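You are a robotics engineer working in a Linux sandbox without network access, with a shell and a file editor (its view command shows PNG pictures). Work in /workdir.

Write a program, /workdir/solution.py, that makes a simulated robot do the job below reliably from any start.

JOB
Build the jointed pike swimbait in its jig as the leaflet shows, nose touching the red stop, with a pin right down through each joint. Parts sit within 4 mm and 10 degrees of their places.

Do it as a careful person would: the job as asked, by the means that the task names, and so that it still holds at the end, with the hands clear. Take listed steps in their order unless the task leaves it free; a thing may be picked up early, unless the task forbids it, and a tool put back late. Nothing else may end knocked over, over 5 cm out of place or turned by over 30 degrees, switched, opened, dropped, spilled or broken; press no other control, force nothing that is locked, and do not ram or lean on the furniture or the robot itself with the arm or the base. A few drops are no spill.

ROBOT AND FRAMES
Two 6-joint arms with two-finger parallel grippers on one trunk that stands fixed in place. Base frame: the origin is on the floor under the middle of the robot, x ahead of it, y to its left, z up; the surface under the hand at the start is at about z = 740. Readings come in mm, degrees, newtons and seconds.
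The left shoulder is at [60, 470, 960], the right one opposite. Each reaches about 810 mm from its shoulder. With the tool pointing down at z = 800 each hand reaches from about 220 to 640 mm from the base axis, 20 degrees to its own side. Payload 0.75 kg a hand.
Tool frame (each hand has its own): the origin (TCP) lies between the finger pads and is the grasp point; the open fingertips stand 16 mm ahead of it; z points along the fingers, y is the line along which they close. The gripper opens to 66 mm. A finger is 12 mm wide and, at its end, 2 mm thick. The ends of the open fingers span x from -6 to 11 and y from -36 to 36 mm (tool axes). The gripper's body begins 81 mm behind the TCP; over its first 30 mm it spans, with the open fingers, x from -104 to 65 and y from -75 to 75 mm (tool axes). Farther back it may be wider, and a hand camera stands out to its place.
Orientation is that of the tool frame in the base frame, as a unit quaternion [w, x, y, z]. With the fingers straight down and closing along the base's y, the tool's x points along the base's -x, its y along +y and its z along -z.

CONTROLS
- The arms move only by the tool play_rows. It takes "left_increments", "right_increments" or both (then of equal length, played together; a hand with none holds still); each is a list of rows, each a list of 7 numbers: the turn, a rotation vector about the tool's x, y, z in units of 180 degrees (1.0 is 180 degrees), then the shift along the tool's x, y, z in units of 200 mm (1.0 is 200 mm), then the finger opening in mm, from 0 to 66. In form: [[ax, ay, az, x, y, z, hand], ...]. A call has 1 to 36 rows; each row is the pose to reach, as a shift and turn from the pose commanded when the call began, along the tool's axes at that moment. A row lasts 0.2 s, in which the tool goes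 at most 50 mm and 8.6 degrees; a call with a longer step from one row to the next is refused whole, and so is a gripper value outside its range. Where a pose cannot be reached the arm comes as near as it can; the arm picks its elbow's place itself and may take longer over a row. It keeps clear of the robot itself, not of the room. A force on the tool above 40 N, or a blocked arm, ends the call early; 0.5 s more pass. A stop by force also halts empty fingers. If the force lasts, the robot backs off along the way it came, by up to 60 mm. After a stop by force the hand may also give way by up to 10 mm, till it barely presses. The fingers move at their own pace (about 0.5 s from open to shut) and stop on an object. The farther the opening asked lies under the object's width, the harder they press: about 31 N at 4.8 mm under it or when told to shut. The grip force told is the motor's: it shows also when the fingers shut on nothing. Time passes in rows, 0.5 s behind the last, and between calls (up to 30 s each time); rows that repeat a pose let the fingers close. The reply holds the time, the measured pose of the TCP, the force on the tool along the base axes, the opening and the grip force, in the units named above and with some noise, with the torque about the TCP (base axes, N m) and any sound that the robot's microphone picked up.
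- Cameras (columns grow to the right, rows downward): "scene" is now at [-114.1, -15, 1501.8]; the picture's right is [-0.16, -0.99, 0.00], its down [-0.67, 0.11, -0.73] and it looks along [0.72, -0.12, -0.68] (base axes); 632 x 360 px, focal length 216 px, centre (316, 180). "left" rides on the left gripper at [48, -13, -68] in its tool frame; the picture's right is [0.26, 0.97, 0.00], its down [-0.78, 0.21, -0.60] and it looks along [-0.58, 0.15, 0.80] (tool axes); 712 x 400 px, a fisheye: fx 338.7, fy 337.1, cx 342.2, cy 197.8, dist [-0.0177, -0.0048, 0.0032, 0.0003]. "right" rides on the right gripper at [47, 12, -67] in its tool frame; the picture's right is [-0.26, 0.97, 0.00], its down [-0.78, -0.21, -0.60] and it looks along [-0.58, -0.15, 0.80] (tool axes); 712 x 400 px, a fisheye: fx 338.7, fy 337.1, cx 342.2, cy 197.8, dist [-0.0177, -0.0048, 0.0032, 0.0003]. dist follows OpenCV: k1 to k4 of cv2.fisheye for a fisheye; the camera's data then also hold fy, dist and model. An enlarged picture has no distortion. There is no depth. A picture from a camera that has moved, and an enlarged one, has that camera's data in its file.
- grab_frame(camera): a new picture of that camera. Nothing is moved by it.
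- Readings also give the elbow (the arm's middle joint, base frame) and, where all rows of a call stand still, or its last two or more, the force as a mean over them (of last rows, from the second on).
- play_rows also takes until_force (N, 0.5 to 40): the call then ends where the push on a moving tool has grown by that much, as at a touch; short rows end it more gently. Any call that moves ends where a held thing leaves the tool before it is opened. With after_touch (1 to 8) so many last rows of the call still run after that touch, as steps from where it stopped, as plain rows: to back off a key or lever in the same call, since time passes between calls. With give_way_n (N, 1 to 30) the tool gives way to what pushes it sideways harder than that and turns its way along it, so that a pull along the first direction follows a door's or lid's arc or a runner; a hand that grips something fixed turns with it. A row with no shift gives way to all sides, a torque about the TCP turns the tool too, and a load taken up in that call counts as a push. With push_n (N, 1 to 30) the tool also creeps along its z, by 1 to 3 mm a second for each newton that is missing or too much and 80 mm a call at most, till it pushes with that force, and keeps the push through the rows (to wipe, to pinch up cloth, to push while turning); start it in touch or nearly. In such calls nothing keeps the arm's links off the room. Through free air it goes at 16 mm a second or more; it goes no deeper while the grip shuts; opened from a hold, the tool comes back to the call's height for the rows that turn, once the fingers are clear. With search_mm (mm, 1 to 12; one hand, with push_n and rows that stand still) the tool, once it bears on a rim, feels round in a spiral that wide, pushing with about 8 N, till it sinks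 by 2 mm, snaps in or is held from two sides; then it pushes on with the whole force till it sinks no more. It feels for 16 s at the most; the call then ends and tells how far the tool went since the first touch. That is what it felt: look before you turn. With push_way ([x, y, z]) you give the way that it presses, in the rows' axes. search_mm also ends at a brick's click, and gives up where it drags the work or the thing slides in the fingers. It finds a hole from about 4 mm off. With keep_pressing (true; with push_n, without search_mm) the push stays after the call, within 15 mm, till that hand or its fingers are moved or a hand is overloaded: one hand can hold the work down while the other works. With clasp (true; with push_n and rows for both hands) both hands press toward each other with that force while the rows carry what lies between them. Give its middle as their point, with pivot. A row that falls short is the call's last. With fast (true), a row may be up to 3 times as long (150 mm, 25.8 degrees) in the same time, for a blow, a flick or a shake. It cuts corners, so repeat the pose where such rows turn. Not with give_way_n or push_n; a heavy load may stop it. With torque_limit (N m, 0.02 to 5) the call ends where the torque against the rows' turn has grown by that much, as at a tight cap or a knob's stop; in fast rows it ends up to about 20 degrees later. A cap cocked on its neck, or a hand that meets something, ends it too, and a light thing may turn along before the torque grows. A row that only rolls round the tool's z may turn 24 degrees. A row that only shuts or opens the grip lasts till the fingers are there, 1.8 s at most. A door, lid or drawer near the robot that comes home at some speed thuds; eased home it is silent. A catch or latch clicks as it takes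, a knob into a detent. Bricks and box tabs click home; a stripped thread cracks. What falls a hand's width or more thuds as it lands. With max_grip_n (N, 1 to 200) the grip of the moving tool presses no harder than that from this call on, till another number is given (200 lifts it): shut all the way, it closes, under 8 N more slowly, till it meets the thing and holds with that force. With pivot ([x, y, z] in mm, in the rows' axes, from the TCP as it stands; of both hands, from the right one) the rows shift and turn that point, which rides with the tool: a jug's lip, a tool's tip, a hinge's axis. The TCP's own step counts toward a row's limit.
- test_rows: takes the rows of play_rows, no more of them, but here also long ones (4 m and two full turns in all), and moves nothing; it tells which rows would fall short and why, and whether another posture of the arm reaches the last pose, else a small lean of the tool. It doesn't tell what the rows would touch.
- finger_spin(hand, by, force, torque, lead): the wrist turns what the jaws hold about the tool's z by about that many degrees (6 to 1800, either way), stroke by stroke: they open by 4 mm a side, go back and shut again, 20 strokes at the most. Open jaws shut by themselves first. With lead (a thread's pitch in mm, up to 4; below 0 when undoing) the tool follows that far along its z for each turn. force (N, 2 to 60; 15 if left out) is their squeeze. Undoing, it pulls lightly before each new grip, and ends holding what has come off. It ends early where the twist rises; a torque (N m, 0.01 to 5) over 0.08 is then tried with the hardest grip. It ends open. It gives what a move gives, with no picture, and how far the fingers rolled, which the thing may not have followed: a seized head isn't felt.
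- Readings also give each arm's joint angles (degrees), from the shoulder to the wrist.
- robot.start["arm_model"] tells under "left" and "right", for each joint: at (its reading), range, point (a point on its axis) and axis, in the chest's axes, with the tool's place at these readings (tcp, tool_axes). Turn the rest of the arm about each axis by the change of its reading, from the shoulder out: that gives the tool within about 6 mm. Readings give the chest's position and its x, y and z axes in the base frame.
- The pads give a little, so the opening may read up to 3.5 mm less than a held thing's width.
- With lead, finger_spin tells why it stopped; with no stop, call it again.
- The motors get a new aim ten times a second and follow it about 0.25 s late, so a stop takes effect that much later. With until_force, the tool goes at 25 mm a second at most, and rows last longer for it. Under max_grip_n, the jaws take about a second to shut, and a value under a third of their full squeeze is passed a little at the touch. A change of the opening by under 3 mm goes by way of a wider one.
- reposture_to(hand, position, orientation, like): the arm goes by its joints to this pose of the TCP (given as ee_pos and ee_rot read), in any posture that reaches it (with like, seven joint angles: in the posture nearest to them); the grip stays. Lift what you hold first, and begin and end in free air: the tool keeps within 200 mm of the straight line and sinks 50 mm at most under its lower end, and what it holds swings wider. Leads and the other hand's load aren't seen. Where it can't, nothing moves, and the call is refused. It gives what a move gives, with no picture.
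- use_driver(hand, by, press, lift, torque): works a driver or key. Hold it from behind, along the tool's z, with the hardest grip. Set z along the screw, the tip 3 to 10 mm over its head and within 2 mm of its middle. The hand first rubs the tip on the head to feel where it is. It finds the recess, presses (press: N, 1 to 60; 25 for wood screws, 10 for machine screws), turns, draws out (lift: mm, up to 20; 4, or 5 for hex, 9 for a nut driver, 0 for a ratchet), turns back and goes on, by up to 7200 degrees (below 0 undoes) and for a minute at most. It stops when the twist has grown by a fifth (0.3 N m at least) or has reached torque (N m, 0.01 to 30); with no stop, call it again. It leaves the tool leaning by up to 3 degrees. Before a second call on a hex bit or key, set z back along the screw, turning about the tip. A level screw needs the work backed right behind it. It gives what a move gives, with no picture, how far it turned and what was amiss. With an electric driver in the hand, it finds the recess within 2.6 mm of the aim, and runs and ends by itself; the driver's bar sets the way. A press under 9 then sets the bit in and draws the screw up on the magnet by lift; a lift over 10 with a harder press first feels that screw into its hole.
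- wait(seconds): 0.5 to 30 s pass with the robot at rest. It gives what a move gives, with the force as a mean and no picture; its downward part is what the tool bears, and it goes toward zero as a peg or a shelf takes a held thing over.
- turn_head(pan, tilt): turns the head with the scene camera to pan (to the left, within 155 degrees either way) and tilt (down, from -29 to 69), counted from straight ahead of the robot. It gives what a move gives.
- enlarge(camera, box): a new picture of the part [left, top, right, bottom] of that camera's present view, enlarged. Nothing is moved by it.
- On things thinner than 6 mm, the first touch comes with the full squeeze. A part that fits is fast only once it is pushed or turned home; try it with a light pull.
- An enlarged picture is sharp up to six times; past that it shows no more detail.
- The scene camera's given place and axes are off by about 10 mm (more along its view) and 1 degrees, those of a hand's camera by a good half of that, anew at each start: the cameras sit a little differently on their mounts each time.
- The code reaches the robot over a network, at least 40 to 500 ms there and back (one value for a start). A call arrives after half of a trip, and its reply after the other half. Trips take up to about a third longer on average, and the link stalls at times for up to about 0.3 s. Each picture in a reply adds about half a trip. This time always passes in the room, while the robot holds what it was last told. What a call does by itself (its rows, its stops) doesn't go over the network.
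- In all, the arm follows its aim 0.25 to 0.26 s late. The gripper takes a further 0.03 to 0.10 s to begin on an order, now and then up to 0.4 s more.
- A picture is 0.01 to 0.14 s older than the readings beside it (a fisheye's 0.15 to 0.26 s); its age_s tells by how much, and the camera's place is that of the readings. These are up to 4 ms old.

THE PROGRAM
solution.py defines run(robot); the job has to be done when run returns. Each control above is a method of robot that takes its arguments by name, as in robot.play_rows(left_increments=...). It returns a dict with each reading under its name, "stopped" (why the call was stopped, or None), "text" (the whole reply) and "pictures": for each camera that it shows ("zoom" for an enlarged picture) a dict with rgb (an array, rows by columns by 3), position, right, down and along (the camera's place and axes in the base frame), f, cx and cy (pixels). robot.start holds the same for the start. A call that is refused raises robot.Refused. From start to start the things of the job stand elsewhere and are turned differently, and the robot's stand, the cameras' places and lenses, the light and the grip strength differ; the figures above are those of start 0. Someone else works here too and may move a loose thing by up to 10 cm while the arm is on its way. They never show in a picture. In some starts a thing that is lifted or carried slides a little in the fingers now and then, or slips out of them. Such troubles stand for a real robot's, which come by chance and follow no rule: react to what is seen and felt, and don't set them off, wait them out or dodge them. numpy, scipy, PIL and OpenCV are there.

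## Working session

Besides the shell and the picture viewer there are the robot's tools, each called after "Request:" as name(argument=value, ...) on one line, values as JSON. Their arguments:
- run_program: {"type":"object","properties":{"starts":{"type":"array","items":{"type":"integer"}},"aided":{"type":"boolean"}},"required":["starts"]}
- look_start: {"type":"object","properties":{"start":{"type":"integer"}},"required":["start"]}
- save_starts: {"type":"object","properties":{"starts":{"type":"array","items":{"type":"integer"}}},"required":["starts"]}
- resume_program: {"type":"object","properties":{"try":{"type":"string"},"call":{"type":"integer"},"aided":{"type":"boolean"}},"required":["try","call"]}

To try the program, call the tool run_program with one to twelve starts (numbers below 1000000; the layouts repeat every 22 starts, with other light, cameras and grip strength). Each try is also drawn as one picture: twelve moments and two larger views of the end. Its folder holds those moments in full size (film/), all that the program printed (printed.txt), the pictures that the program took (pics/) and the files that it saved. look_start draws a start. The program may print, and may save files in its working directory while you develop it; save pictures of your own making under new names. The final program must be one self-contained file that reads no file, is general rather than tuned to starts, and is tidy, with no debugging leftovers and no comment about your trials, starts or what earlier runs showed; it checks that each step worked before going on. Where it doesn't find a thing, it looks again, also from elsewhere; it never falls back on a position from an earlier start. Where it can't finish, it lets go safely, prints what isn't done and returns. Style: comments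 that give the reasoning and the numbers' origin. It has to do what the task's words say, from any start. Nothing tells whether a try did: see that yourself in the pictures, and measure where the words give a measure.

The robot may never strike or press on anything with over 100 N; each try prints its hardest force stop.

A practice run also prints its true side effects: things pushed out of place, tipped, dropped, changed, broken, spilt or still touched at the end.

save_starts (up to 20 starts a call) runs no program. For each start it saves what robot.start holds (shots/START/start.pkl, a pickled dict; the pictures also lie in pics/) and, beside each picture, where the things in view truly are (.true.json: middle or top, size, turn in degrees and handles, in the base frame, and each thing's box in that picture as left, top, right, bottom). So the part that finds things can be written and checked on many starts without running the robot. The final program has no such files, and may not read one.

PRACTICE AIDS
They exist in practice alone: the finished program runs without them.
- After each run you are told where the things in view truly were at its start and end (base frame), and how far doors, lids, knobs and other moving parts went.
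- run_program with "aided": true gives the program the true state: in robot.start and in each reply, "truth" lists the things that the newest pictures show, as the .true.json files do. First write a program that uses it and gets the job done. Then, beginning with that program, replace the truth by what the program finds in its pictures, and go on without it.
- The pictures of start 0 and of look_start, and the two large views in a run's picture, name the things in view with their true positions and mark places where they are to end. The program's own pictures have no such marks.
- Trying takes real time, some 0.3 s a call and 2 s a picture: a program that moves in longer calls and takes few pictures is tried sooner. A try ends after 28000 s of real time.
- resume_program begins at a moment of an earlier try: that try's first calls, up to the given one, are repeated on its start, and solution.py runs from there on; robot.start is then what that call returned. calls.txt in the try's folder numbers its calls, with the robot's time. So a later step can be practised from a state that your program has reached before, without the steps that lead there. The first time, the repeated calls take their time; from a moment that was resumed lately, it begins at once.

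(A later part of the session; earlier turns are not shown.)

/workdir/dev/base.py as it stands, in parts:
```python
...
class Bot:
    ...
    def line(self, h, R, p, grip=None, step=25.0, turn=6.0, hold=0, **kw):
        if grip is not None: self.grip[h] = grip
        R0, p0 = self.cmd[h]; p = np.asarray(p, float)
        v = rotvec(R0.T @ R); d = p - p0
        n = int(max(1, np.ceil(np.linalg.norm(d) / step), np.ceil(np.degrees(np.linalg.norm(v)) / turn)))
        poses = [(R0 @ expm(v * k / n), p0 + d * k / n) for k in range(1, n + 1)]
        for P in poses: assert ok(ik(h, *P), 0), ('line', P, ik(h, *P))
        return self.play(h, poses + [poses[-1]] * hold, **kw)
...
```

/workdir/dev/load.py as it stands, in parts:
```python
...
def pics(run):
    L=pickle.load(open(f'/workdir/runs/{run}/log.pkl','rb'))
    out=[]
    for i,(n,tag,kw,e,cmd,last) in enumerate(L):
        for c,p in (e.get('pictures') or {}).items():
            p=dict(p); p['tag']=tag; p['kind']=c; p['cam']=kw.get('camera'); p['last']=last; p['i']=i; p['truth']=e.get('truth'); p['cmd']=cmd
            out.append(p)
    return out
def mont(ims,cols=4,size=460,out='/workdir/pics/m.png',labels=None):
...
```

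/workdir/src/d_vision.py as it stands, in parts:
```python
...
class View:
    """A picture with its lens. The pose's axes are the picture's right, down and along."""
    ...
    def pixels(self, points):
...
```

```bash
cd /workdir && cat dev/base.py && cat dev/f3.py dev/f4.py
```

```text
import pickle, time
import numpy as np
import cv2
from scipy.spatial.transform import Rotation as Rot

def quat_R(q):
    return Rot.from_quat([q[1], q[2], q[3], q[0]]).as_matrix()
def rotvec(R):
    return Rot.from_matrix(R).as_rotvec()
def expm(v):
    return Rot.from_rotvec(v).as_matrix()
def Rz(d):
    c, s = np.cos(np.radians(d)), np.sin(np.radians(d)); return np.array([[c, -s, 0], [s, c, 0], [0, 0, 1]])
def Ry(d):
    c, s = np.cos(np.radians(d)), np.sin(np.radians(d)); return np.array([[c, 0, s], [0, 1, 0], [-s, 0, c]])
def Rx(d):
    c, s = np.cos(np.radians(d)), np.sin(np.radians(d)); return np.array([[1, 0, 0], [0, c, -s], [0, s, c]])
DOWN = np.diag([-1.0, 1.0, -1.0])
np.set_printoptions(precision=2, suppress=True, linewidth=200)
L1, L2, L3, KINK = 305.9, 299.6, 199.7, 11.31
FLANGE = Ry(-90) @ DOWN
LO = np.array([-175, -104, 2, -175, -105, -175.]); HI = np.array([175, 70, 178, 175, 126, 175.])
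SIDE = {'left': -1, 'right': 1}
def shoulder(h): return np.array([60.0, -470.0 * SIDE[h], 960.0])
def fk(h, q):
    s = SIDE[h]
    A = Rz(s * q[0]); e1 = 90 - KINK - q[1]
    B = A @ Ry(-(90 - q[1] - q[2]))
    R = B @ Rx(s * q[3]) @ Ry(q[4]) @ Rx(s * q[5]) @ FLANGE
    return R, shoulder(h) + L1 * (A @ Ry(-e1))[:, 0] + L2 * B[:, 0] + L3 * R[:, 2]
def ik(h, R, p):
    s = SIDE[h]
    w = p - L3 * R[:, 2] - shoulder(h)
    d = np.linalg.norm(w)
    if d > L1 + L2 - 0.01 or d < 60: return None
    az = np.degrees(np.arctan2(w[1], w[0]))
    e1 = np.degrees(np.arcsin(w[2] / d) + np.arccos((L1**2 + d*d - L2**2) / (2*L1*d)))
    bend = 180 - np.degrees(np.arccos((L1**2 + L2**2 - d*d) / (2*L1*L2)))
    M = (Rz(az) @ Ry(bend - e1)).T @ R @ FLANGE.T
    q5 = np.degrees(np.arccos(np.clip(M[0, 0], -1, 1)))
    q4 = np.degrees(np.arctan2(M[1, 0], -M[2, 0])); q6 = np.degrees(np.arctan2(M[0, 1], M[0, 2]))
    return np.array([s * az, 90 - KINK - e1, bend + KINK, s * q4, q5, s * q6])
def ok(q, m=3):
    return q is not None and np.all(q > LO + m) and np.all(q < HI - m) and q[2] > KINK + 15 and q[4] > 10

class Bot:
    def __init__(self, robot):
        self.r = robot
        self.last = robot.start
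        self.log = []
        self.cmd = {h: self.pose(h) for h in ('left', 'right')}
        self.grip = {h: min(66.0, robot.start[h + '_width']) for h in ('left', 'right')}
        self.npic = 0
    def pose(self, h):
        return quat_R(self.last[h + '_ee_rot']), np.array(self.last[h + '_ee_pos'], float)
    def call(self, name, tag=None, **kw):
        r = getattr(self.r, name)(**kw)
        if 'left_ee_pos' in r:
            self.last = r
        e = {k: v for k, v in r.items()}
        self.log.append((name, tag, kw, e, dict(self.cmd), {k: v for k, v in self.last.items() if k not in ('pictures', 'text', 'arm_model')}))
        return r
    def play(self, h, poses, tag=None, quiet=False, **kw):
        while poses:
            R0, p0 = self.cmd[h]
            rows = []
            for R, p in poses[:36]:
                v = rotvec(R0.T @ R)
                if np.linalg.norm(v) > 2.8: break
                rows.append([float(x) for x in np.r_[v / np.pi, R0.T @ (p - p0) / 200, self.grip[h]]])
            self.cmd[h] = poses[len(rows) - 1]
            poses = poses[len(rows):]
            r = self.call('play_rows', tag=tag, **{h + '_increments': rows}, **kw)
            if r['stopped'] or 'out of reach' in r['text']:
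                print(r['text']); self.cmd[h] = self.pose(h); break
        Rm, pm = self.pose(h)
        if not quiet: print('move', h, tag, 'cmd', self.cmd[h][1], 'err', pm - self.cmd[h][1], np.degrees(rotvec(Rm @ self.cmd[h][0].T)), 'F', r[h+'_wrist_force'], 'w', r[h+'_width'], r['stopped'], 't', r['time'])
        return r
    def line(self, h, R, p, grip=None, step=25.0, turn=6.0, hold=0, **kw):
        if grip is not None: self.grip[h] = grip
        R0, p0 = self.cmd[h]; p = np.asarray(p, float)
        v = rotvec(R0.T @ R); d = p - p0
        n = int(max(1, np.ceil(np.linalg.norm(d) / step), np.ceil(np.degrees(np.linalg.norm(v)) / turn)))
        poses = [(R0 @ expm(v * k / n), p0 + d * k / n) for k in range(1, n + 1)]
        for P in poses: assert ok(ik(h, *P), 0), ('line', P, ik(h, *P))
        return self.play(h, poses + [poses[-1]] * hold, **kw)
    def move(self, h, R, p, grip=None, hold=0, arch=0, **kw):
        if grip is not None: self.grip[h] = grip
        p = np.asarray(p, float)
        q0 = ik(h, *self.cmd[h]); q1 = ik(h, R, p)
        assert ok(q1), ('move', p, q1)
        fine = []
        for t in np.linspace(0, 1, 201):
            Rk, pk = fk(h, q0 + (q1 - q0) * t)
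            z = self.cmd[h][1][2] * (1 - t) + p[2] * t + arch * min(1, 5 * t, 5 - 5 * t)
            pk[2] = max(pk[2], z)
            fine.append((Rk, pk))
        poses = []; last = fine[0]
        for P in fine[1:]:
            if np.linalg.norm(P[1] - last[1]) > 35 or np.linalg.norm(rotvec(last[0].T @ P[0])) > np.radians(7):
                poses.append(P); last = P
        poses.append((R, p))
        return self.play(h, poses + [poses[-1]] * hold, **kw)
    def save(self):
        pickle.dump(self.log, open('log.pkl', 'wb'))

def cam_R(c):
    return np.array([c['right'], c['down'], c['along']], float).T
def project(c, P):
    q = (np.atleast_2d(P) - np.asarray(c['position'], float)) @ cam_R(c)
    if c.get('model') == 'fisheye':
        r = np.hypot(q[:, 0], q[:, 1]) + 1e-9
        t = np.arctan2(r, q[:, 2]); k = c['dist']
        td = t * (1 + k[0]*t**2 + k[1]*t**4 + k[2]*t**6 + k[3]*t**8)
        return np.c_[c['f'] * td * q[:, 0] / r + c['cx'], c['fy'] * td * q[:, 1] / r + c['cy']]
    return np.c_[c['f'] * q[:, 0] / q[:, 2] + c['cx'], c['f'] * q[:, 1] / q[:, 2] + c['cy']]
def hand_cam(b, h):
    c0 = b.r.start['pictures'][h]
    R0 = quat_R(b.r.start[h + '_ee_rot']); p0 = np.array(b.r.start[h + '_ee_pos'])
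    R, p = b.pose(h)
    c = {k: v for k, v in c0.items() if k != 'rgb'}
    M = R @ R0.T
    c['position'] = p + M @ (np.array(c0['position']) - p0)
    for k in ('right', 'down', 'along'): c[k] = M @ np.array(c0[k])
    return c
def zoom_at(b, h, P, size, tag=None):
    c = hand_cam(b, h)
    u, v = project(c, P)[0]
    s = min(199, max(20, c['f'] * size / 2 / np.linalg.norm(np.asarray(P) - c['position'])))
    u = np.clip(u, s, 712 - s); v = np.clip(v, s, 400 - s)
    return b.call('enlarge', tag=tag, camera=h, box=[int(u - s), int(v - s), int(u - s) + int(2 * s), int(v - s) + int(2 * s)])

HANDPTS = np.array([[x, y, 16] for x in (-6, 11) for y in (-36, 36)] + [[x, y, z] for x in (-104, 65) for y in (-75, 75) for z in (-81, -150)] + [[65, y, -55] for y in (-25, 25)], float)
def view_pose(b, h, P, az, el, dist, zmin=815, xmax=690):
    """camera sits at azimuth az / elevation el from P"""
    P = np.asarray(P, float); s = SIDE[h]
    d = -np.array([np.cos(np.radians(az)) * np.cos(np.radians(el)), np.sin(np.radians(az)) * np.cos(np.radians(el)), np.sin(np.radians(el))])
    best = None
    for dd in (0, 20, 40, 70, 100):
      for t in ([-0.58, -0.15 * s, 0.80], [-0.7, -0.15 * s, 0.7], [-0.8, -0.15 * s, 0.58]):
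        t = np.array(t) / np.linalg.norm(t)
        R0 = Rot.align_vectors([d], [t])[0].as_matrix()
        for roll in range(0, 360, 10):
            R = expm(d * np.radians(roll)) @ R0
            p = P - d * (dist + dd) - R @ np.array([47.5, 12.5 * s, -68])
            q = ik(h, R, p)
            W = HANDPTS @ R.T + p
            if not ok(q, 8) or abs(q[3]) > 100 or W[:, 2].min() < zmin or W[:, 0].max() > xmax: continue
            c = dd * 3 + np.degrees(np.arccos(-R[2, 2])) * 0.5 + abs(q[5] - ik(h, *b.cmd[h])[5]) * 0.05
            if best is None or c < best[0]: best = (c, R, p)
    return best
def view(b, h, P, az, el, dist, size, tag, full=False):
    v = view_pose(b, h, P, az, el, dist)
    if v is None:
        print('no view', tag, az, el); return
    b.move(h, v[1], v[2], hold=2, arch=40, quiet=True)
    if full: b.call('grab_frame', tag=tag, camera=h)
    if size: zoom_at(b, h, P, size, tag=tag)
exec(open('/workdir/dev/lib.py').read())
p = dict(z0=16,xa0=-1.2,xb0=6.2,i0=0,t0=1.3,z1=-24,xa1=-13,xb1=18,i1=1.5,t1=15,zh=2,hx=2.5,ha=-5.5,hb=10.5)
p = dict(p, **load_params().get('finger', {}))
V=[]
def add(pic, r, h):
    v = View(pic); v.pose = inverse(read_pose(r,h))@v.pose; v.given=v.pose.copy(); v.slack=slack(5,0.5)
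    w = r[h+'_width']; v.key = 66.2 if w>65 else w; v.t = Thing(fingers(p,v.key), np.eye(4))
    best=None
    for dz in (-12,-6,0,6,12):
        v.pose = shifted(v.given, dz*unit(v.given[:3,3]))
        for _ in range(2):
            m, sc = slide(v,[v.t],15)
            v.pose = shifted(v.pose, -(carry(m,[2.5,0,8])-[2.5,0,8]))
        fit([v],[v.t],{v:v.slack},4)
        s=v.match(v.t)[0]
        if best is None or s>best[0]: best=(s,v.pose)
    v.pose=best[1]
    V.append(v)
for q in pics('006_start0')[5:7]: add(q, q['last'], 'right')
for s in range(20):
    st=pickle.load(open(f'/workdir/shots/{s}/start.pkl','rb'))
    for h in ('left','right'): add(st['pictures'][h], st, h)
O=[]
for q in pics('006_start0')[:4]:
    v=View(q); v.key=66.2; v.pose=shifted(v.pose, read_pose(q['last'],'right')[:3,:3]@[10.3,-4,-12.4]); v.t=Thing(fingers(p,66.2), read_pose(q['last'],'left'))
    m,sc=slide(v,[v.t],40,rolls=(-6,-3,0,3,6),scales=(0.9,0.95,1,1.05,1.1)); v.t.pose=m@v.t.pose
    fit([v],[v.t],{v.t:slack(15,4)},3); O.append(v); print(v.match(v.t))
if len(sys.argv)>1:
  for index,rounds in ((0,6),(0,6)):
    p = fit_shape(fingers, p, [k for k in p if k not in ('z1',)], V+O, lambda v:(v.t,[]), lambda v:{v:v.slack} if v in V else {v.t:slack(15,4)}, rounds=rounds, index=index, prior=2)
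  save_params('finger',p)
for v in V[:4]: print(np.round(v.match(v.t),2), v.centre, v.centre-v.given[:3,3], np.degrees(rotation_vector(v.pose@inverse(v.given))))
D=np.array([v.centre-v.given[:3,3] for v in V[2:]]); print(D.mean(0),D.std(0),abs(D).max(0), np.round([v.match(v.t)[0] for v in V],2))
mont([overlay(v,[v.t],crop=True) for v in O+V[:2]],3,640)
exec(open('/workdir/dev/lib.py').read())
import importlib.util
src=open('/workdir/dev/base.py').read(); B={}; exec(src,B)
P = pics('005_start0'); A=load_params()
mounts={'left':np.array([49.2,-16.73,-69.8]),'right':np.array([58.25,8.31,-77.3])}
R=turn(Z,-90); pj=A['jig']
objs={'jig':(jig(pj),pose([485,189.5+pj['x0'],751+pj['h']], R),[32,35,38,41,44,52,56,60,64,39,40,63])}
for k,c,yaw,xc,idx in (('chest',(467,223,751),-5,31,[0,1,2,3,4,5,6,8]),('belly',(389,1,740),-178,28.5,range(24,31)),('head',(379,300,740),-109,37,range(9,18))):
    R=turn(Z,yaw); objs[k]=(segment(A[k],k),pose(np.array(c)-R@[xc,0,0],R),idx)
D={'left':[],'right':[]}
for k,(sh,T,idx) in objs.items():
    for i in idx:
        h=P[i]['cam']; v=View(P[i]); tool=read_pose(P[i]['last'],h); mount=inverse(tool)@v.pose; mount[:3,3]=mounts[h]; v.pose=tool@mount
        v.riders=[(fingers(A['finger'],66.2),inverse(shifted(mount,[0,0,1])))]
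        t=Thing(sh,T.copy()); m, sc = slide(v,[t],25,rolls=(-6,-3,0,3,6),scales=(0.93,1,1.07)); t.pose=m@t.pose
        fit([v],[t],{t:slack(15,5)},3); fit([v],[t],{t:slack(15,5)},1)
        true=T@inverse(t.pose)@tool
        q=B['ik'](h,tool[:3,:3],tool[:3,3])
        e=np.r_[true[:3,3]-tool[:3,3], np.degrees(rotation_vector(true@inverse(tool)))]
        print(k,i,h,q.round(0),e,round(v.match(t)[0],2))
        D[h].append((k,q,e))
pickle.dump(D,open('/tmp/kin.pkl','wb'))
def jac(h,q):
    R,p=B['fk'](h,q); J=[]
    for j in range(6):
        R2,p2=B['fk'](h,q+0.01*np.eye(6)[j]); J.append(np.r_[p2-p,np.degrees(B['rotvec'](R2@R.T))]/0.01)
    return np.array(J).T
for h in D:
  for mode in ('const','joint','joint+base','joint+sag','joint+tool','all'):
    rows=[];ys=[]
    for k,q,e in D[h]:
        J=jac(h,q); R,p=B['fk'](h,q); cols=[]
        if mode=='const': cols=[np.eye(6)]
        else:
            cols=[J]
            if mode in('joint+base','all'): cols.append(np.r_[np.eye(3),np.zeros((3,3))])
            if mode in('joint+sag','all'): cols.append(J[:,[1,2,4]]*J[2,[1,2,4]]/5)
            if mode in('joint+tool','all'): cols.append(np.r_[np.zeros((3,3)),R])
        rows.append(np.hstack(cols)); ys.append(e)
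    W=np.tile([1,1,1,3,3,3],len(ys)); M=np.vstack(rows); y=np.concatenate(ys)
    x=np.linalg.solve((M.T*W**2)@M+0.05*np.eye(M.shape[1]),(M.T*W**2)@y); r=(y-M@x).reshape(-1,6)
    print(h,mode,x,'res',np.sqrt((r**2).mean(0)))
```

View /workdir/start0/pics/000_scene.png

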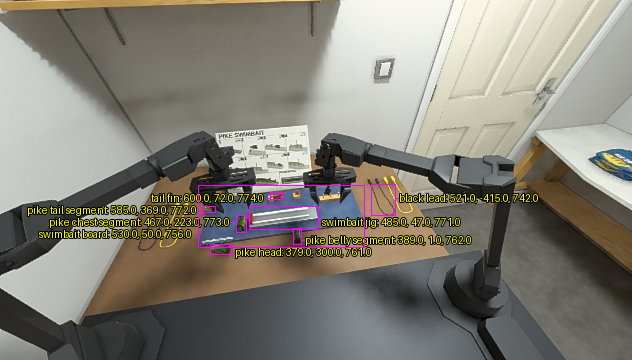

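```bash
cd /workdir && cat dev/load.py /tmp/m.py dev/f1.py dev/f5.py tr.py; ls runs runs/005_start0 pics start0/pics; cat shots/0/pics/*scene.true.json | head -80
```

```text
import pickle,sys
import numpy as np, cv2
def pics(run):
    L=pickle.load(open(f'/workdir/runs/{run}/log.pkl','rb'))
    out=[]
    for i,(n,tag,kw,e,cmd,last) in enumerate(L):
        for c,p in (e.get('pictures') or {}).items():
            p=dict(p); p['tag']=tag; p['kind']=c; p['cam']=kw.get('camera'); p['last']=last; p['i']=i; p['truth']=e.get('truth'); p['cmd']=cmd
            out.append(p)
    return out
def mont(ims,cols=4,size=460,out='/workdir/pics/m.png',labels=None):
    ims=[cv2.resize(np.ascontiguousarray(im),(size,int(size*im.shape[0]/im.shape[1])),interpolation=cv2.INTER_AREA if size<im.shape[1] else cv2.INTER_CUBIC) for im in ims]
    H=max(im.shape[0] for im in ims)
    m=np.zeros((H*((len(ims)+cols-1)//cols),size*cols,3),np.uint8)
    for i,im in enumerate(ims):
        cv2.putText(im,str(labels[i] if labels else i),(3,14),0,0.5,(255,0,255),1)
        m[(i//cols)*H:(i//cols)*H+im.shape[0],(i%cols)*size:(i%cols+1)*size]=im
    cv2.imwrite(out,m[:,:,::-1])
import sys; sys.path.insert(0,'dev')
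from load import *
P=pics('005_start0')
idx=[int(x) for x in sys.argv[3:]]
mont([P[i]['rgb'] for i in idx],int(sys.argv[1]),int(sys.argv[2]),labels=idx)
exec(open('/workdir/dev/lib.py').read())
P = pics('005_start0')
kind = sys.argv[1]
init = dict(
 chest=(dict(x0=14,a0=13.5,t0=43,b0=-2,x1=38,a1=14,t1=45,b1=-2,x2=62,a2=14,t2=45,b2=-2,n=2.4,tw=5,tx=0,tr=1.2,tz0=13,tz1=27,hx=5.5,hr=2.6,fx=49,fz0=12,fz1=28,cx=55,cr=4.3,cz=39,br=2.2,br2=2.2), (467,223,751), -5, 31, [0,1,2,3,4,5,6,8]),
 belly=(dict(x0=15,a0=14,t0=45,b0=-2,x1=35,a1=13.7,t1=44.5,b1=-2,x2=57,a2=13,t2=43,b2=-2,n=2.7,tw=5.2,tx=0,tr=1.2,tz0=13,tz1=27,hx=5.3,hr=2.6,fx=44.7,fz0=12,fz1=28,cx=50.5,cr=4.15,cz=40.5,br=2.2,br2=2.2), (389,1,740), -178, 28.5, range(24,31)),
 head=(dict(x0=0,a0=3.5,t0=20,b0=14,x1=8,a1=7,t1=24,b1=9,x2=20,a2=9.5,t2=29,b2=4,x3=34,a3=11.5,t3=34,b3=0,x4=54,a4=13,t4=39.5,b4=-2,x5=74,a5=13.5,t5=42,b5=-2,n=2.7,fx=61.7,fz0=12,fz1=28,cx=67.5,cr=4.15,cz=40,br=2.2,br2=2.2), (379,300,740), -109, 37, range(9,18)),
)
p, c, yaw, xc, idx = init[kind]
p = dict(p, **load_params().get(kind, {}))
sh = segment(p,kind)
R=turn(Z,yaw); T = pose(np.array(c)-R@[xc,0,0], R)
V=[]
for i in idx:
    v = View(P[i]); t = Thing(sh, T.copy())
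    m, sc = slide(v,[t],25,rolls=(-6,-3,0,3,6),scales=(0.93,1,1.07))
    t.pose = m@t.pose
    fit([v],[t],{t:slack(10,4)},3)
    v.t=t; V.append(v)
last = max(int(k[1:]) for k in p if k[0]=='a')
fixed = ['tx','tr',f'x{last}'] + [f'x{k}' for k in range(1,last)] + (['x0'] if kind=='head' else [])
keys=[k for k in p if k not in fixed]
for index,rounds in ((2,4),(1,4),(0,3)):
    p = fit_shape(lambda q: segment(q,kind), p, keys, V, lambda v:(v.t,[]), lambda v:{v.t:slack(10,4)}, rounds=rounds, index=index, prior=2)
save_params(kind,p)
for v in V: print(np.round(v.match(v.t),2), v.t.centre, np.degrees(rotation_vector(v.t.pose@inverse(T))))
mont([overlay(v,[v.t],crop=True) for v in V],3,560)
exec(open('/workdir/dev/lib.py').read())
P = pics('005_start0'); A=load_params()
mounts={'left':np.array([49.2,-16.73,-69.8]),'right':np.array([58.25,8.31,-77.3])}
p=dict(A['jig'],ri=15,rc=17.7,rz=6,rh=9.2,h=15.5,px0=298,px1=403,py0=63,py1=87,pz=-1,tx0=63,tx1=82,ty0=104,ty1=126,tz=6.5,dx0=181,dx1=212,dy0=103,dy1=127,dz=2,bx0=-214.8,bx1=465.2,by0=-75,by1=165,bh=11)
p.update(A.get('bench',{}))
sh=bench(p); T=pose([485,175.2,766.5],turn(Z,-90))
err={'left':([-2.5,-3,-0.5],[-3,-0.4,3.6]),'right':([0,-5.5,0],[0.3,2.4,-2.8])}
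V=[]
for i in list(range(31,65)):
    h=P[i]['cam']; v=View(P[i]); tool=read_pose(P[i]['last'],h); mount=inverse(tool)@v.pose; mount[:3,3]=mounts[h]
    tool=pose(tool[:3,3]+err[h][0],spin(np.radians(err[h][1]))@tool[:3,:3]); v.pose=tool@mount
    v.riders=[(fingers(A['finger'],66.2),inverse(shifted(mount,[0,0,1])))]
    t=Thing(sh,T.copy()); v.t=t; v.i=i
    if len(sys.argv)>1:
        m, sc = slide(v,[t],6); v.pose=inverse(m)@v.pose
        fit([v],[t],{v:slack(3,1)},3)
    V.append(v)
if len(sys.argv)>2:
    keys=[k for k in p if k not in ('w','ri','rc','rz','rh')]
    for index,rounds in ((2,4),(1,4),(0,3)):
        p = fit_shape(bench, p, keys+(['ri','rc','rz','rh'] if index==0 else []), V, lambda v:(v.t,[]), lambda v:{v:slack(3,1)}, rounds=rounds, index=index, prior=2, verbose=False)
    save_params('bench',p)
    pickle.dump({v.i:v.pose for v in V},open('/workdir/dev/poses005.pkl','wb'))
mont([overlay(v,[v.t]) for v in V if v.i in (35,38,46,47,48,49,50,53,54,56,58,61)],4,480)
import json,glob,pickle
for s in range(20):
    th={}
    for c in ['scene','left','right']:
        d=json.load(open(f'shots/{s}/pics/000_{c}.true.json'))
        for t in d['things']:
            th[(t['name'],tuple(t['centre']))]=t
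    st=pickle.load(open(f'shots/{s}/start.pkl','rb'))
    print('start',s,st['left_ee_pos'],st['right_ee_pos'],st['head pan, tilt'],st['chest position'], st['pictures']['scene']['position'])
    for k,t in sorted(th.items()):
        print('   ',t['name'],t['centre'],t.get('size'),t.get('yaw'),t.get('tilt'),t.get('foot_top_z'))
pics:
m.png
m1.png
m2.png
p.png
scenes0.png
scenes1.png

runs:
002_start0
003_start0
004_start0
005_start0
006_start0
007_start0
007_start1
007_start2
008_start0
008_start1
008_start2
009_start1

runs/005_start0:
calls.txt
film
film.png
log.pkl
pics
printed.txt
solution.py

start0/pics:
000_left.json
000_left.png
000_right.json
000_right.png
000_scene.json
000_scene.png
{"time_s": 0.0, "things": [{"name": "pike head", "centre": [379.0, 300.0, 761.0], "size": [74.0, 27.0, 42.0], "yaw": -109.0, "tilt": 0, "foot_top_z": [740.0, 782.0], "box": [210, 244, 231, 254]}, {"name": "pike chest segment", "centre": [467.0, 223.0, 773.0], "size": [62.0, 28.0, 45.0], "yaw": -5.0, "tilt": 0, "foot_top_z": [751.0, 796.0], "box": [236, 215, 246, 232]}, {"name": "pike belly segment", "centre": [389.0, 1.0, 762.0], "size": [57.0, 28.0, 45.0], "yaw": -178.0, "tilt": 0, "foot_top_z": [740.0, 785.0], "box": [293, 228, 301, 244]}, {"name": "pike tail segment", "centre": [585.0, 369.0, 772.0], "size": [56.0, 25.0, 42.0], "yaw": 75.0, "tilt": 0, "foot_top_z": [751.0, 793.0], "box": [203, 206, 215, 212]}, {"name": "hinge pin", "centre": [559.0, -139.0, 772.0], "size": [8.0, 8.0, 42.0], "yaw": -90.0, "tilt": 3, "foot_top_z": [751.0, 794.0]}, {"name": "hinge pin", "centre": [559.0, -209.0, 772.0], "size": [8.0, 8.0, 42.0], "yaw": -90.0, "tilt": 3, "foot_top_z": [751.0, 794.0]}, {"name": "tail fin", "centre": [600.0, 72.0, 774.0], "size": [62.0, 7.0, 44.0], "yaw": -90.0, "tilt":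 3, "foot_top_z": [751.0, 798.0], "box": [270, 192, 283, 199]}, {"name": "dorsal fin", "centre": [600.0, -22.0, 779.0], "size": [26.0, 4.0, 36.0], "yaw": -90.0, "tilt": 0, "foot_top_z": [761.0, 797.0]}, {"name": "swimbait jig", "centre": [485.0, 47.0, 771.0], "size": [285.0, 70.0, 40.0], "yaw": -90.0, "tilt": 0, "foot_top_z": [751.0, 791.0], "box": [249, 206, 318, 229]}, {"name": "swimbait board", "centre": [530.0, 50.0, 756.0], "size": [680.0, 240.0, 33.0], "yaw": -90.0, "tilt": 0, "foot_top_z": [740.0, 773.0], "box": [198, 185, 364, 247]}, {"name": "black lead", "centre": [521.0, -415.0, 742.0], "corners": [[440.0, -396.0, 742.0], [438.0, -437.0, 742.0], [624.0, -435.0, 747.0], [624.0, -395.0, 747.0]], "top_z": 747.0, "box": [371, 184, 395, 215]}]}
```

```bash
cd /workdir && python3 /tmp/m.py 3 600 46 47 48 49 53 57 && cp pics/m.png pics/m1.png && python3 /tmp/m.py 3 600 50 54 58 18 19 20 && cp pics/m.png pics/m2.png
```

```text
(no output)
```

View /workdir/pics/m1.png

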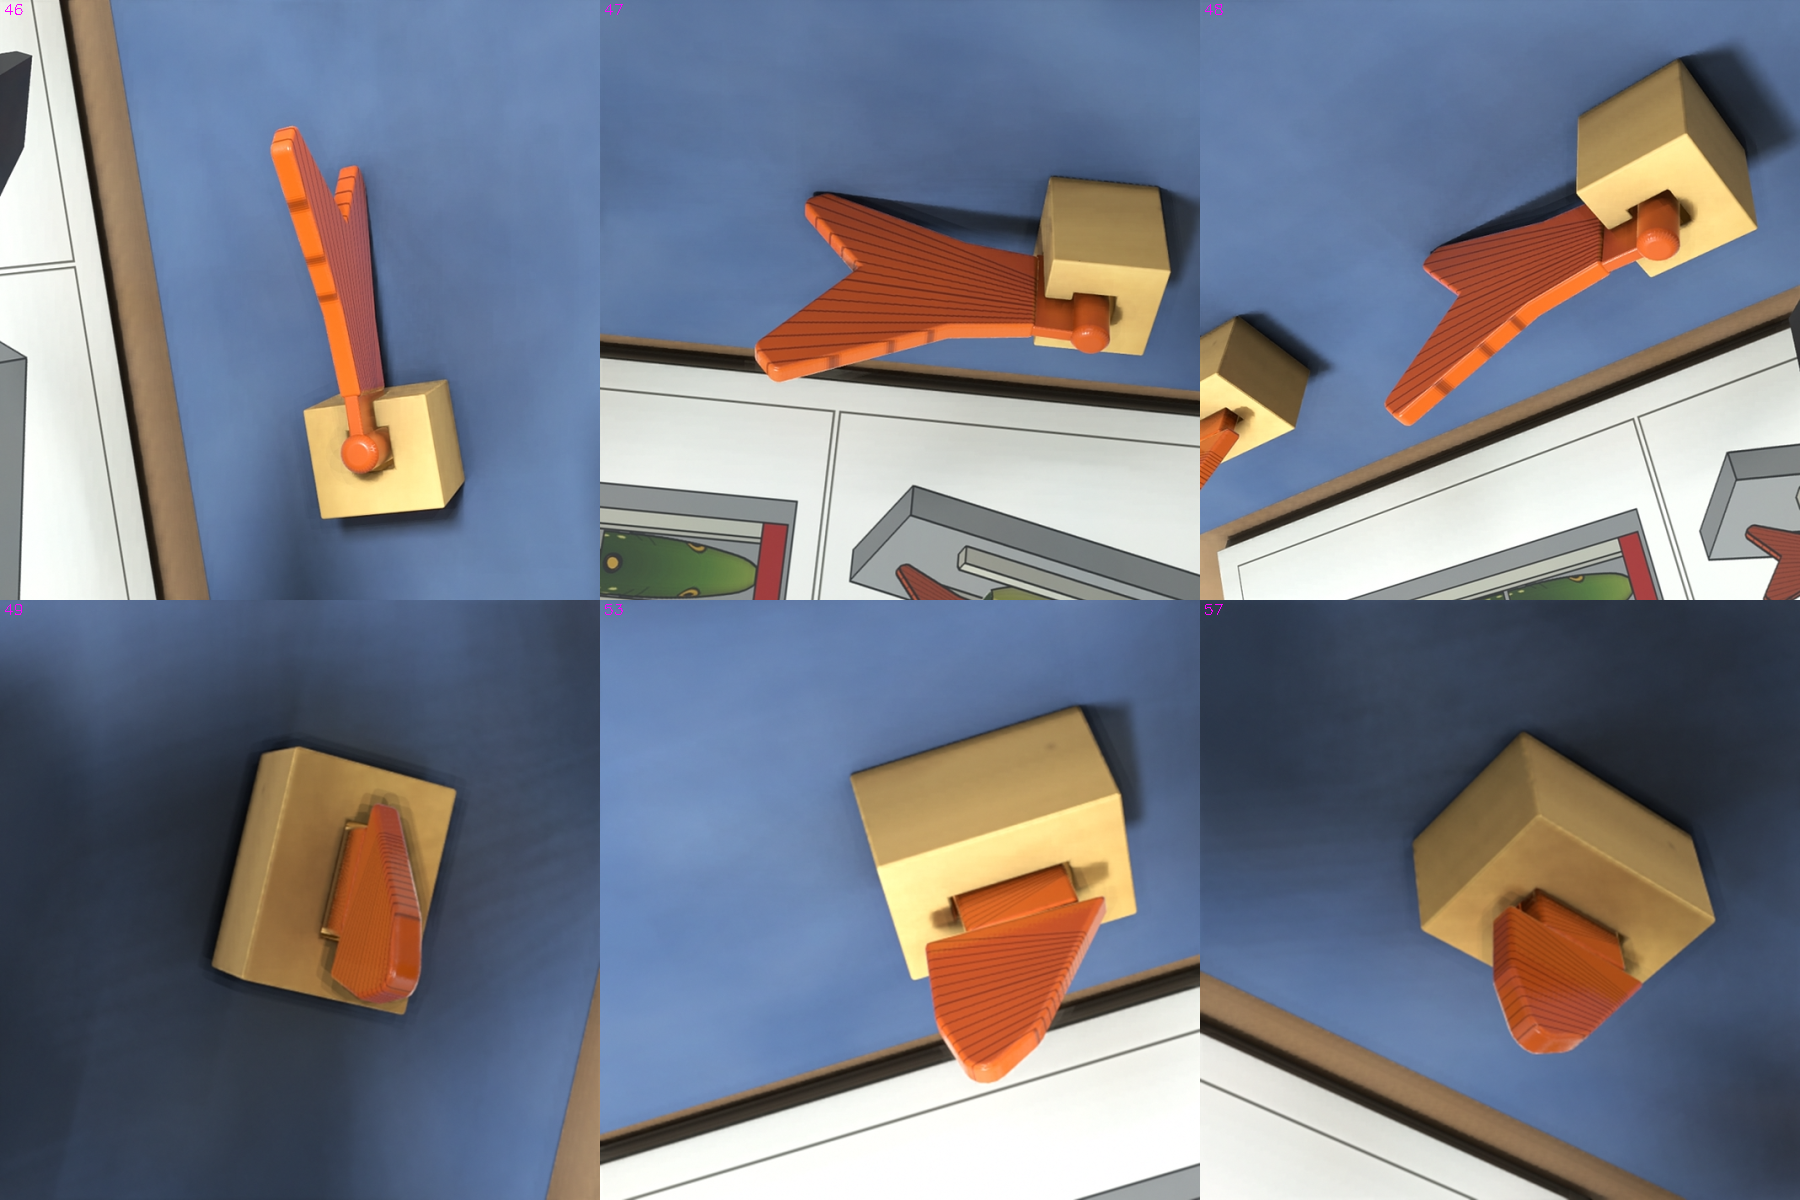

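View /workdir/pics/m2.png

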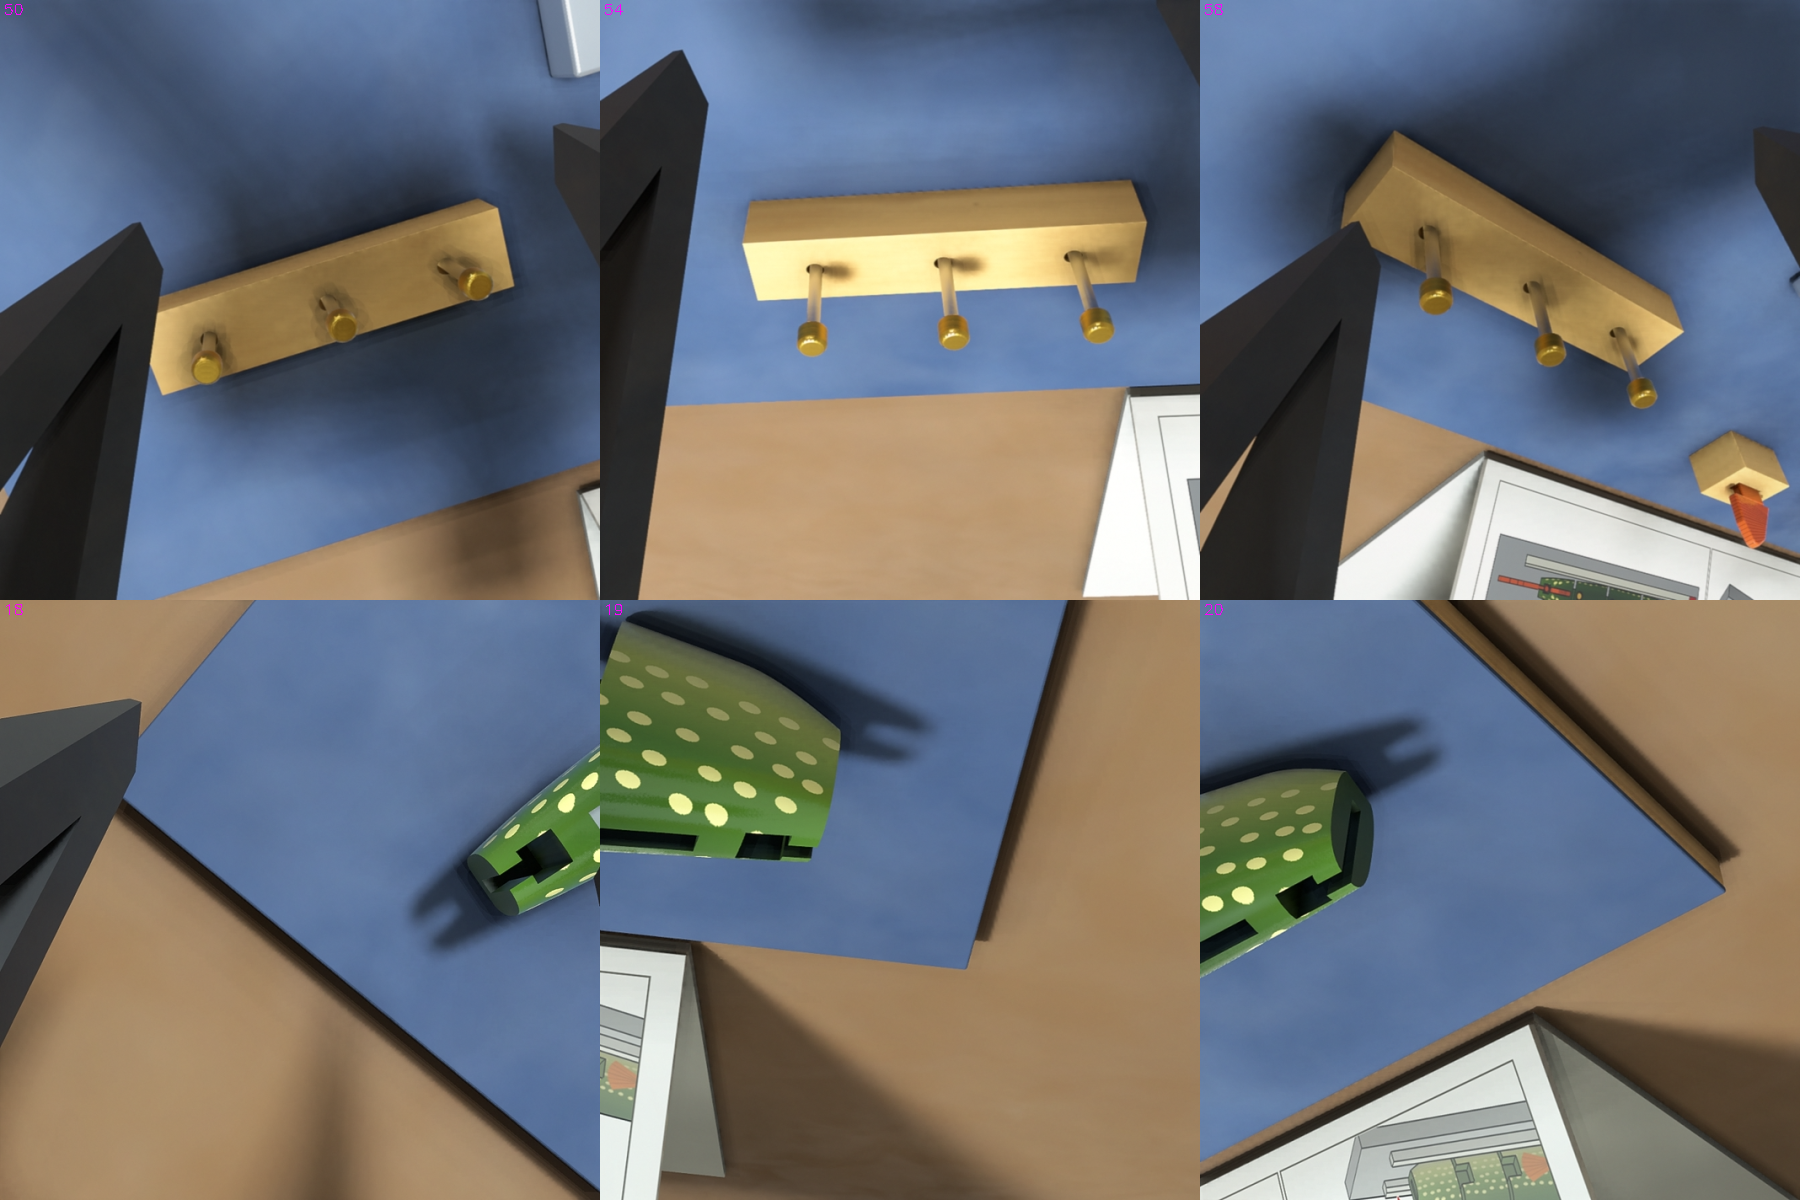

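```bash
cd /workdir && ls runs/002_start0/pics runs/003_start0/pics runs/004_start0/pics | head -60; cat > /tmp/bp.py <<'E'
exec(open('/workdir/dev/lib.py').read())
P = pics('005_start0'); poses=pickle.load(open('dev/poses005.pkl','rb'))
# orthographic re-projection onto vertical plane x=const
def ortho(i,xp,y0,y1,z0,z1,s=10):
    v=View(P[i]); v.pose=poses[i]
    ys=np.arange(y1,y0,-1/s); zs=np.arange(z1,z0,-1/s)
    G=np.stack(np.broadcast_arrays(xp,ys[None,:],zs[:,None]),-1).astype(float)
    px=v.pixels(G).astype(np.float32)
    im=cv2.remap(v.rgb,px,None,cv2.INTER_CUBIC)
    for y in range(int(y0),int(y1)):
        if y%10==0: cv2.line(im,(int((y1-y)*s),0),(int((y1-y)*s),im.shape[0]),(255,255,255),1); cv2.putText(im,str(y),(int((y1-y)*s),30),0,0.5,(0,255,255),1)
    for z in range(int(z0),int(z1)):
        if z%10==0: cv2.line(im,(0,int((z1-z)*s)),(im.shape[1],int((z1-z)*s)),(255,255,255),1); cv2.putText(im,str(z),(0,int((z1-z)*s)),0,0.5,(0,255,255),1)
    return im
mont([ortho(47,598.5,30,115,745,805),ortho(48,598.5,30,115,745,805),ortho(53,598.5,-65,20,745,805),ortho(57,598.5,-65,20,745,805),ortho(54,560,-220,-135,745,805),ortho(58,560,-220,-135,745,805)],2,850)
E
python3 /tmp/bp.py
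```

```text
runs/002_start0/pics:
000_left.json
000_left.png
000_right.json
000_right.png
000_scene.json
000_scene.png
001_zoom.json
001_zoom.png
002_zoom.json
002_zoom.png
003_zoom.json
003_zoom.png

runs/003_start0/pics:
000_left.json
000_left.png
000_right.json
000_right.png
000_scene.json
000_scene.png
003_left.json
003_left.png
004_zoom.json
004_zoom.png
007_left.json
007_left.png
008_zoom.json
008_zoom.png
011_scene.json
011_scene.png

runs/004_start0/pics:
000_left.json
000_left.png
000_right.json
000_right.png
000_scene.json
000_scene.png
006_left.json
006_left.png
007_zoom.json
007_zoom.png
008_zoom.json
008_zoom.png
009_zoom.json
009_zoom.png
010_zoom.json
010_zoom.png
012_zoom.json
012_zoom.png
013_zoom.json
013_zoom.png
014_zoom.json
014_zoom.png
015_zoom.json
015_zoom.png
019_zoom.json
019_zoom.png
021_zoom.json
```

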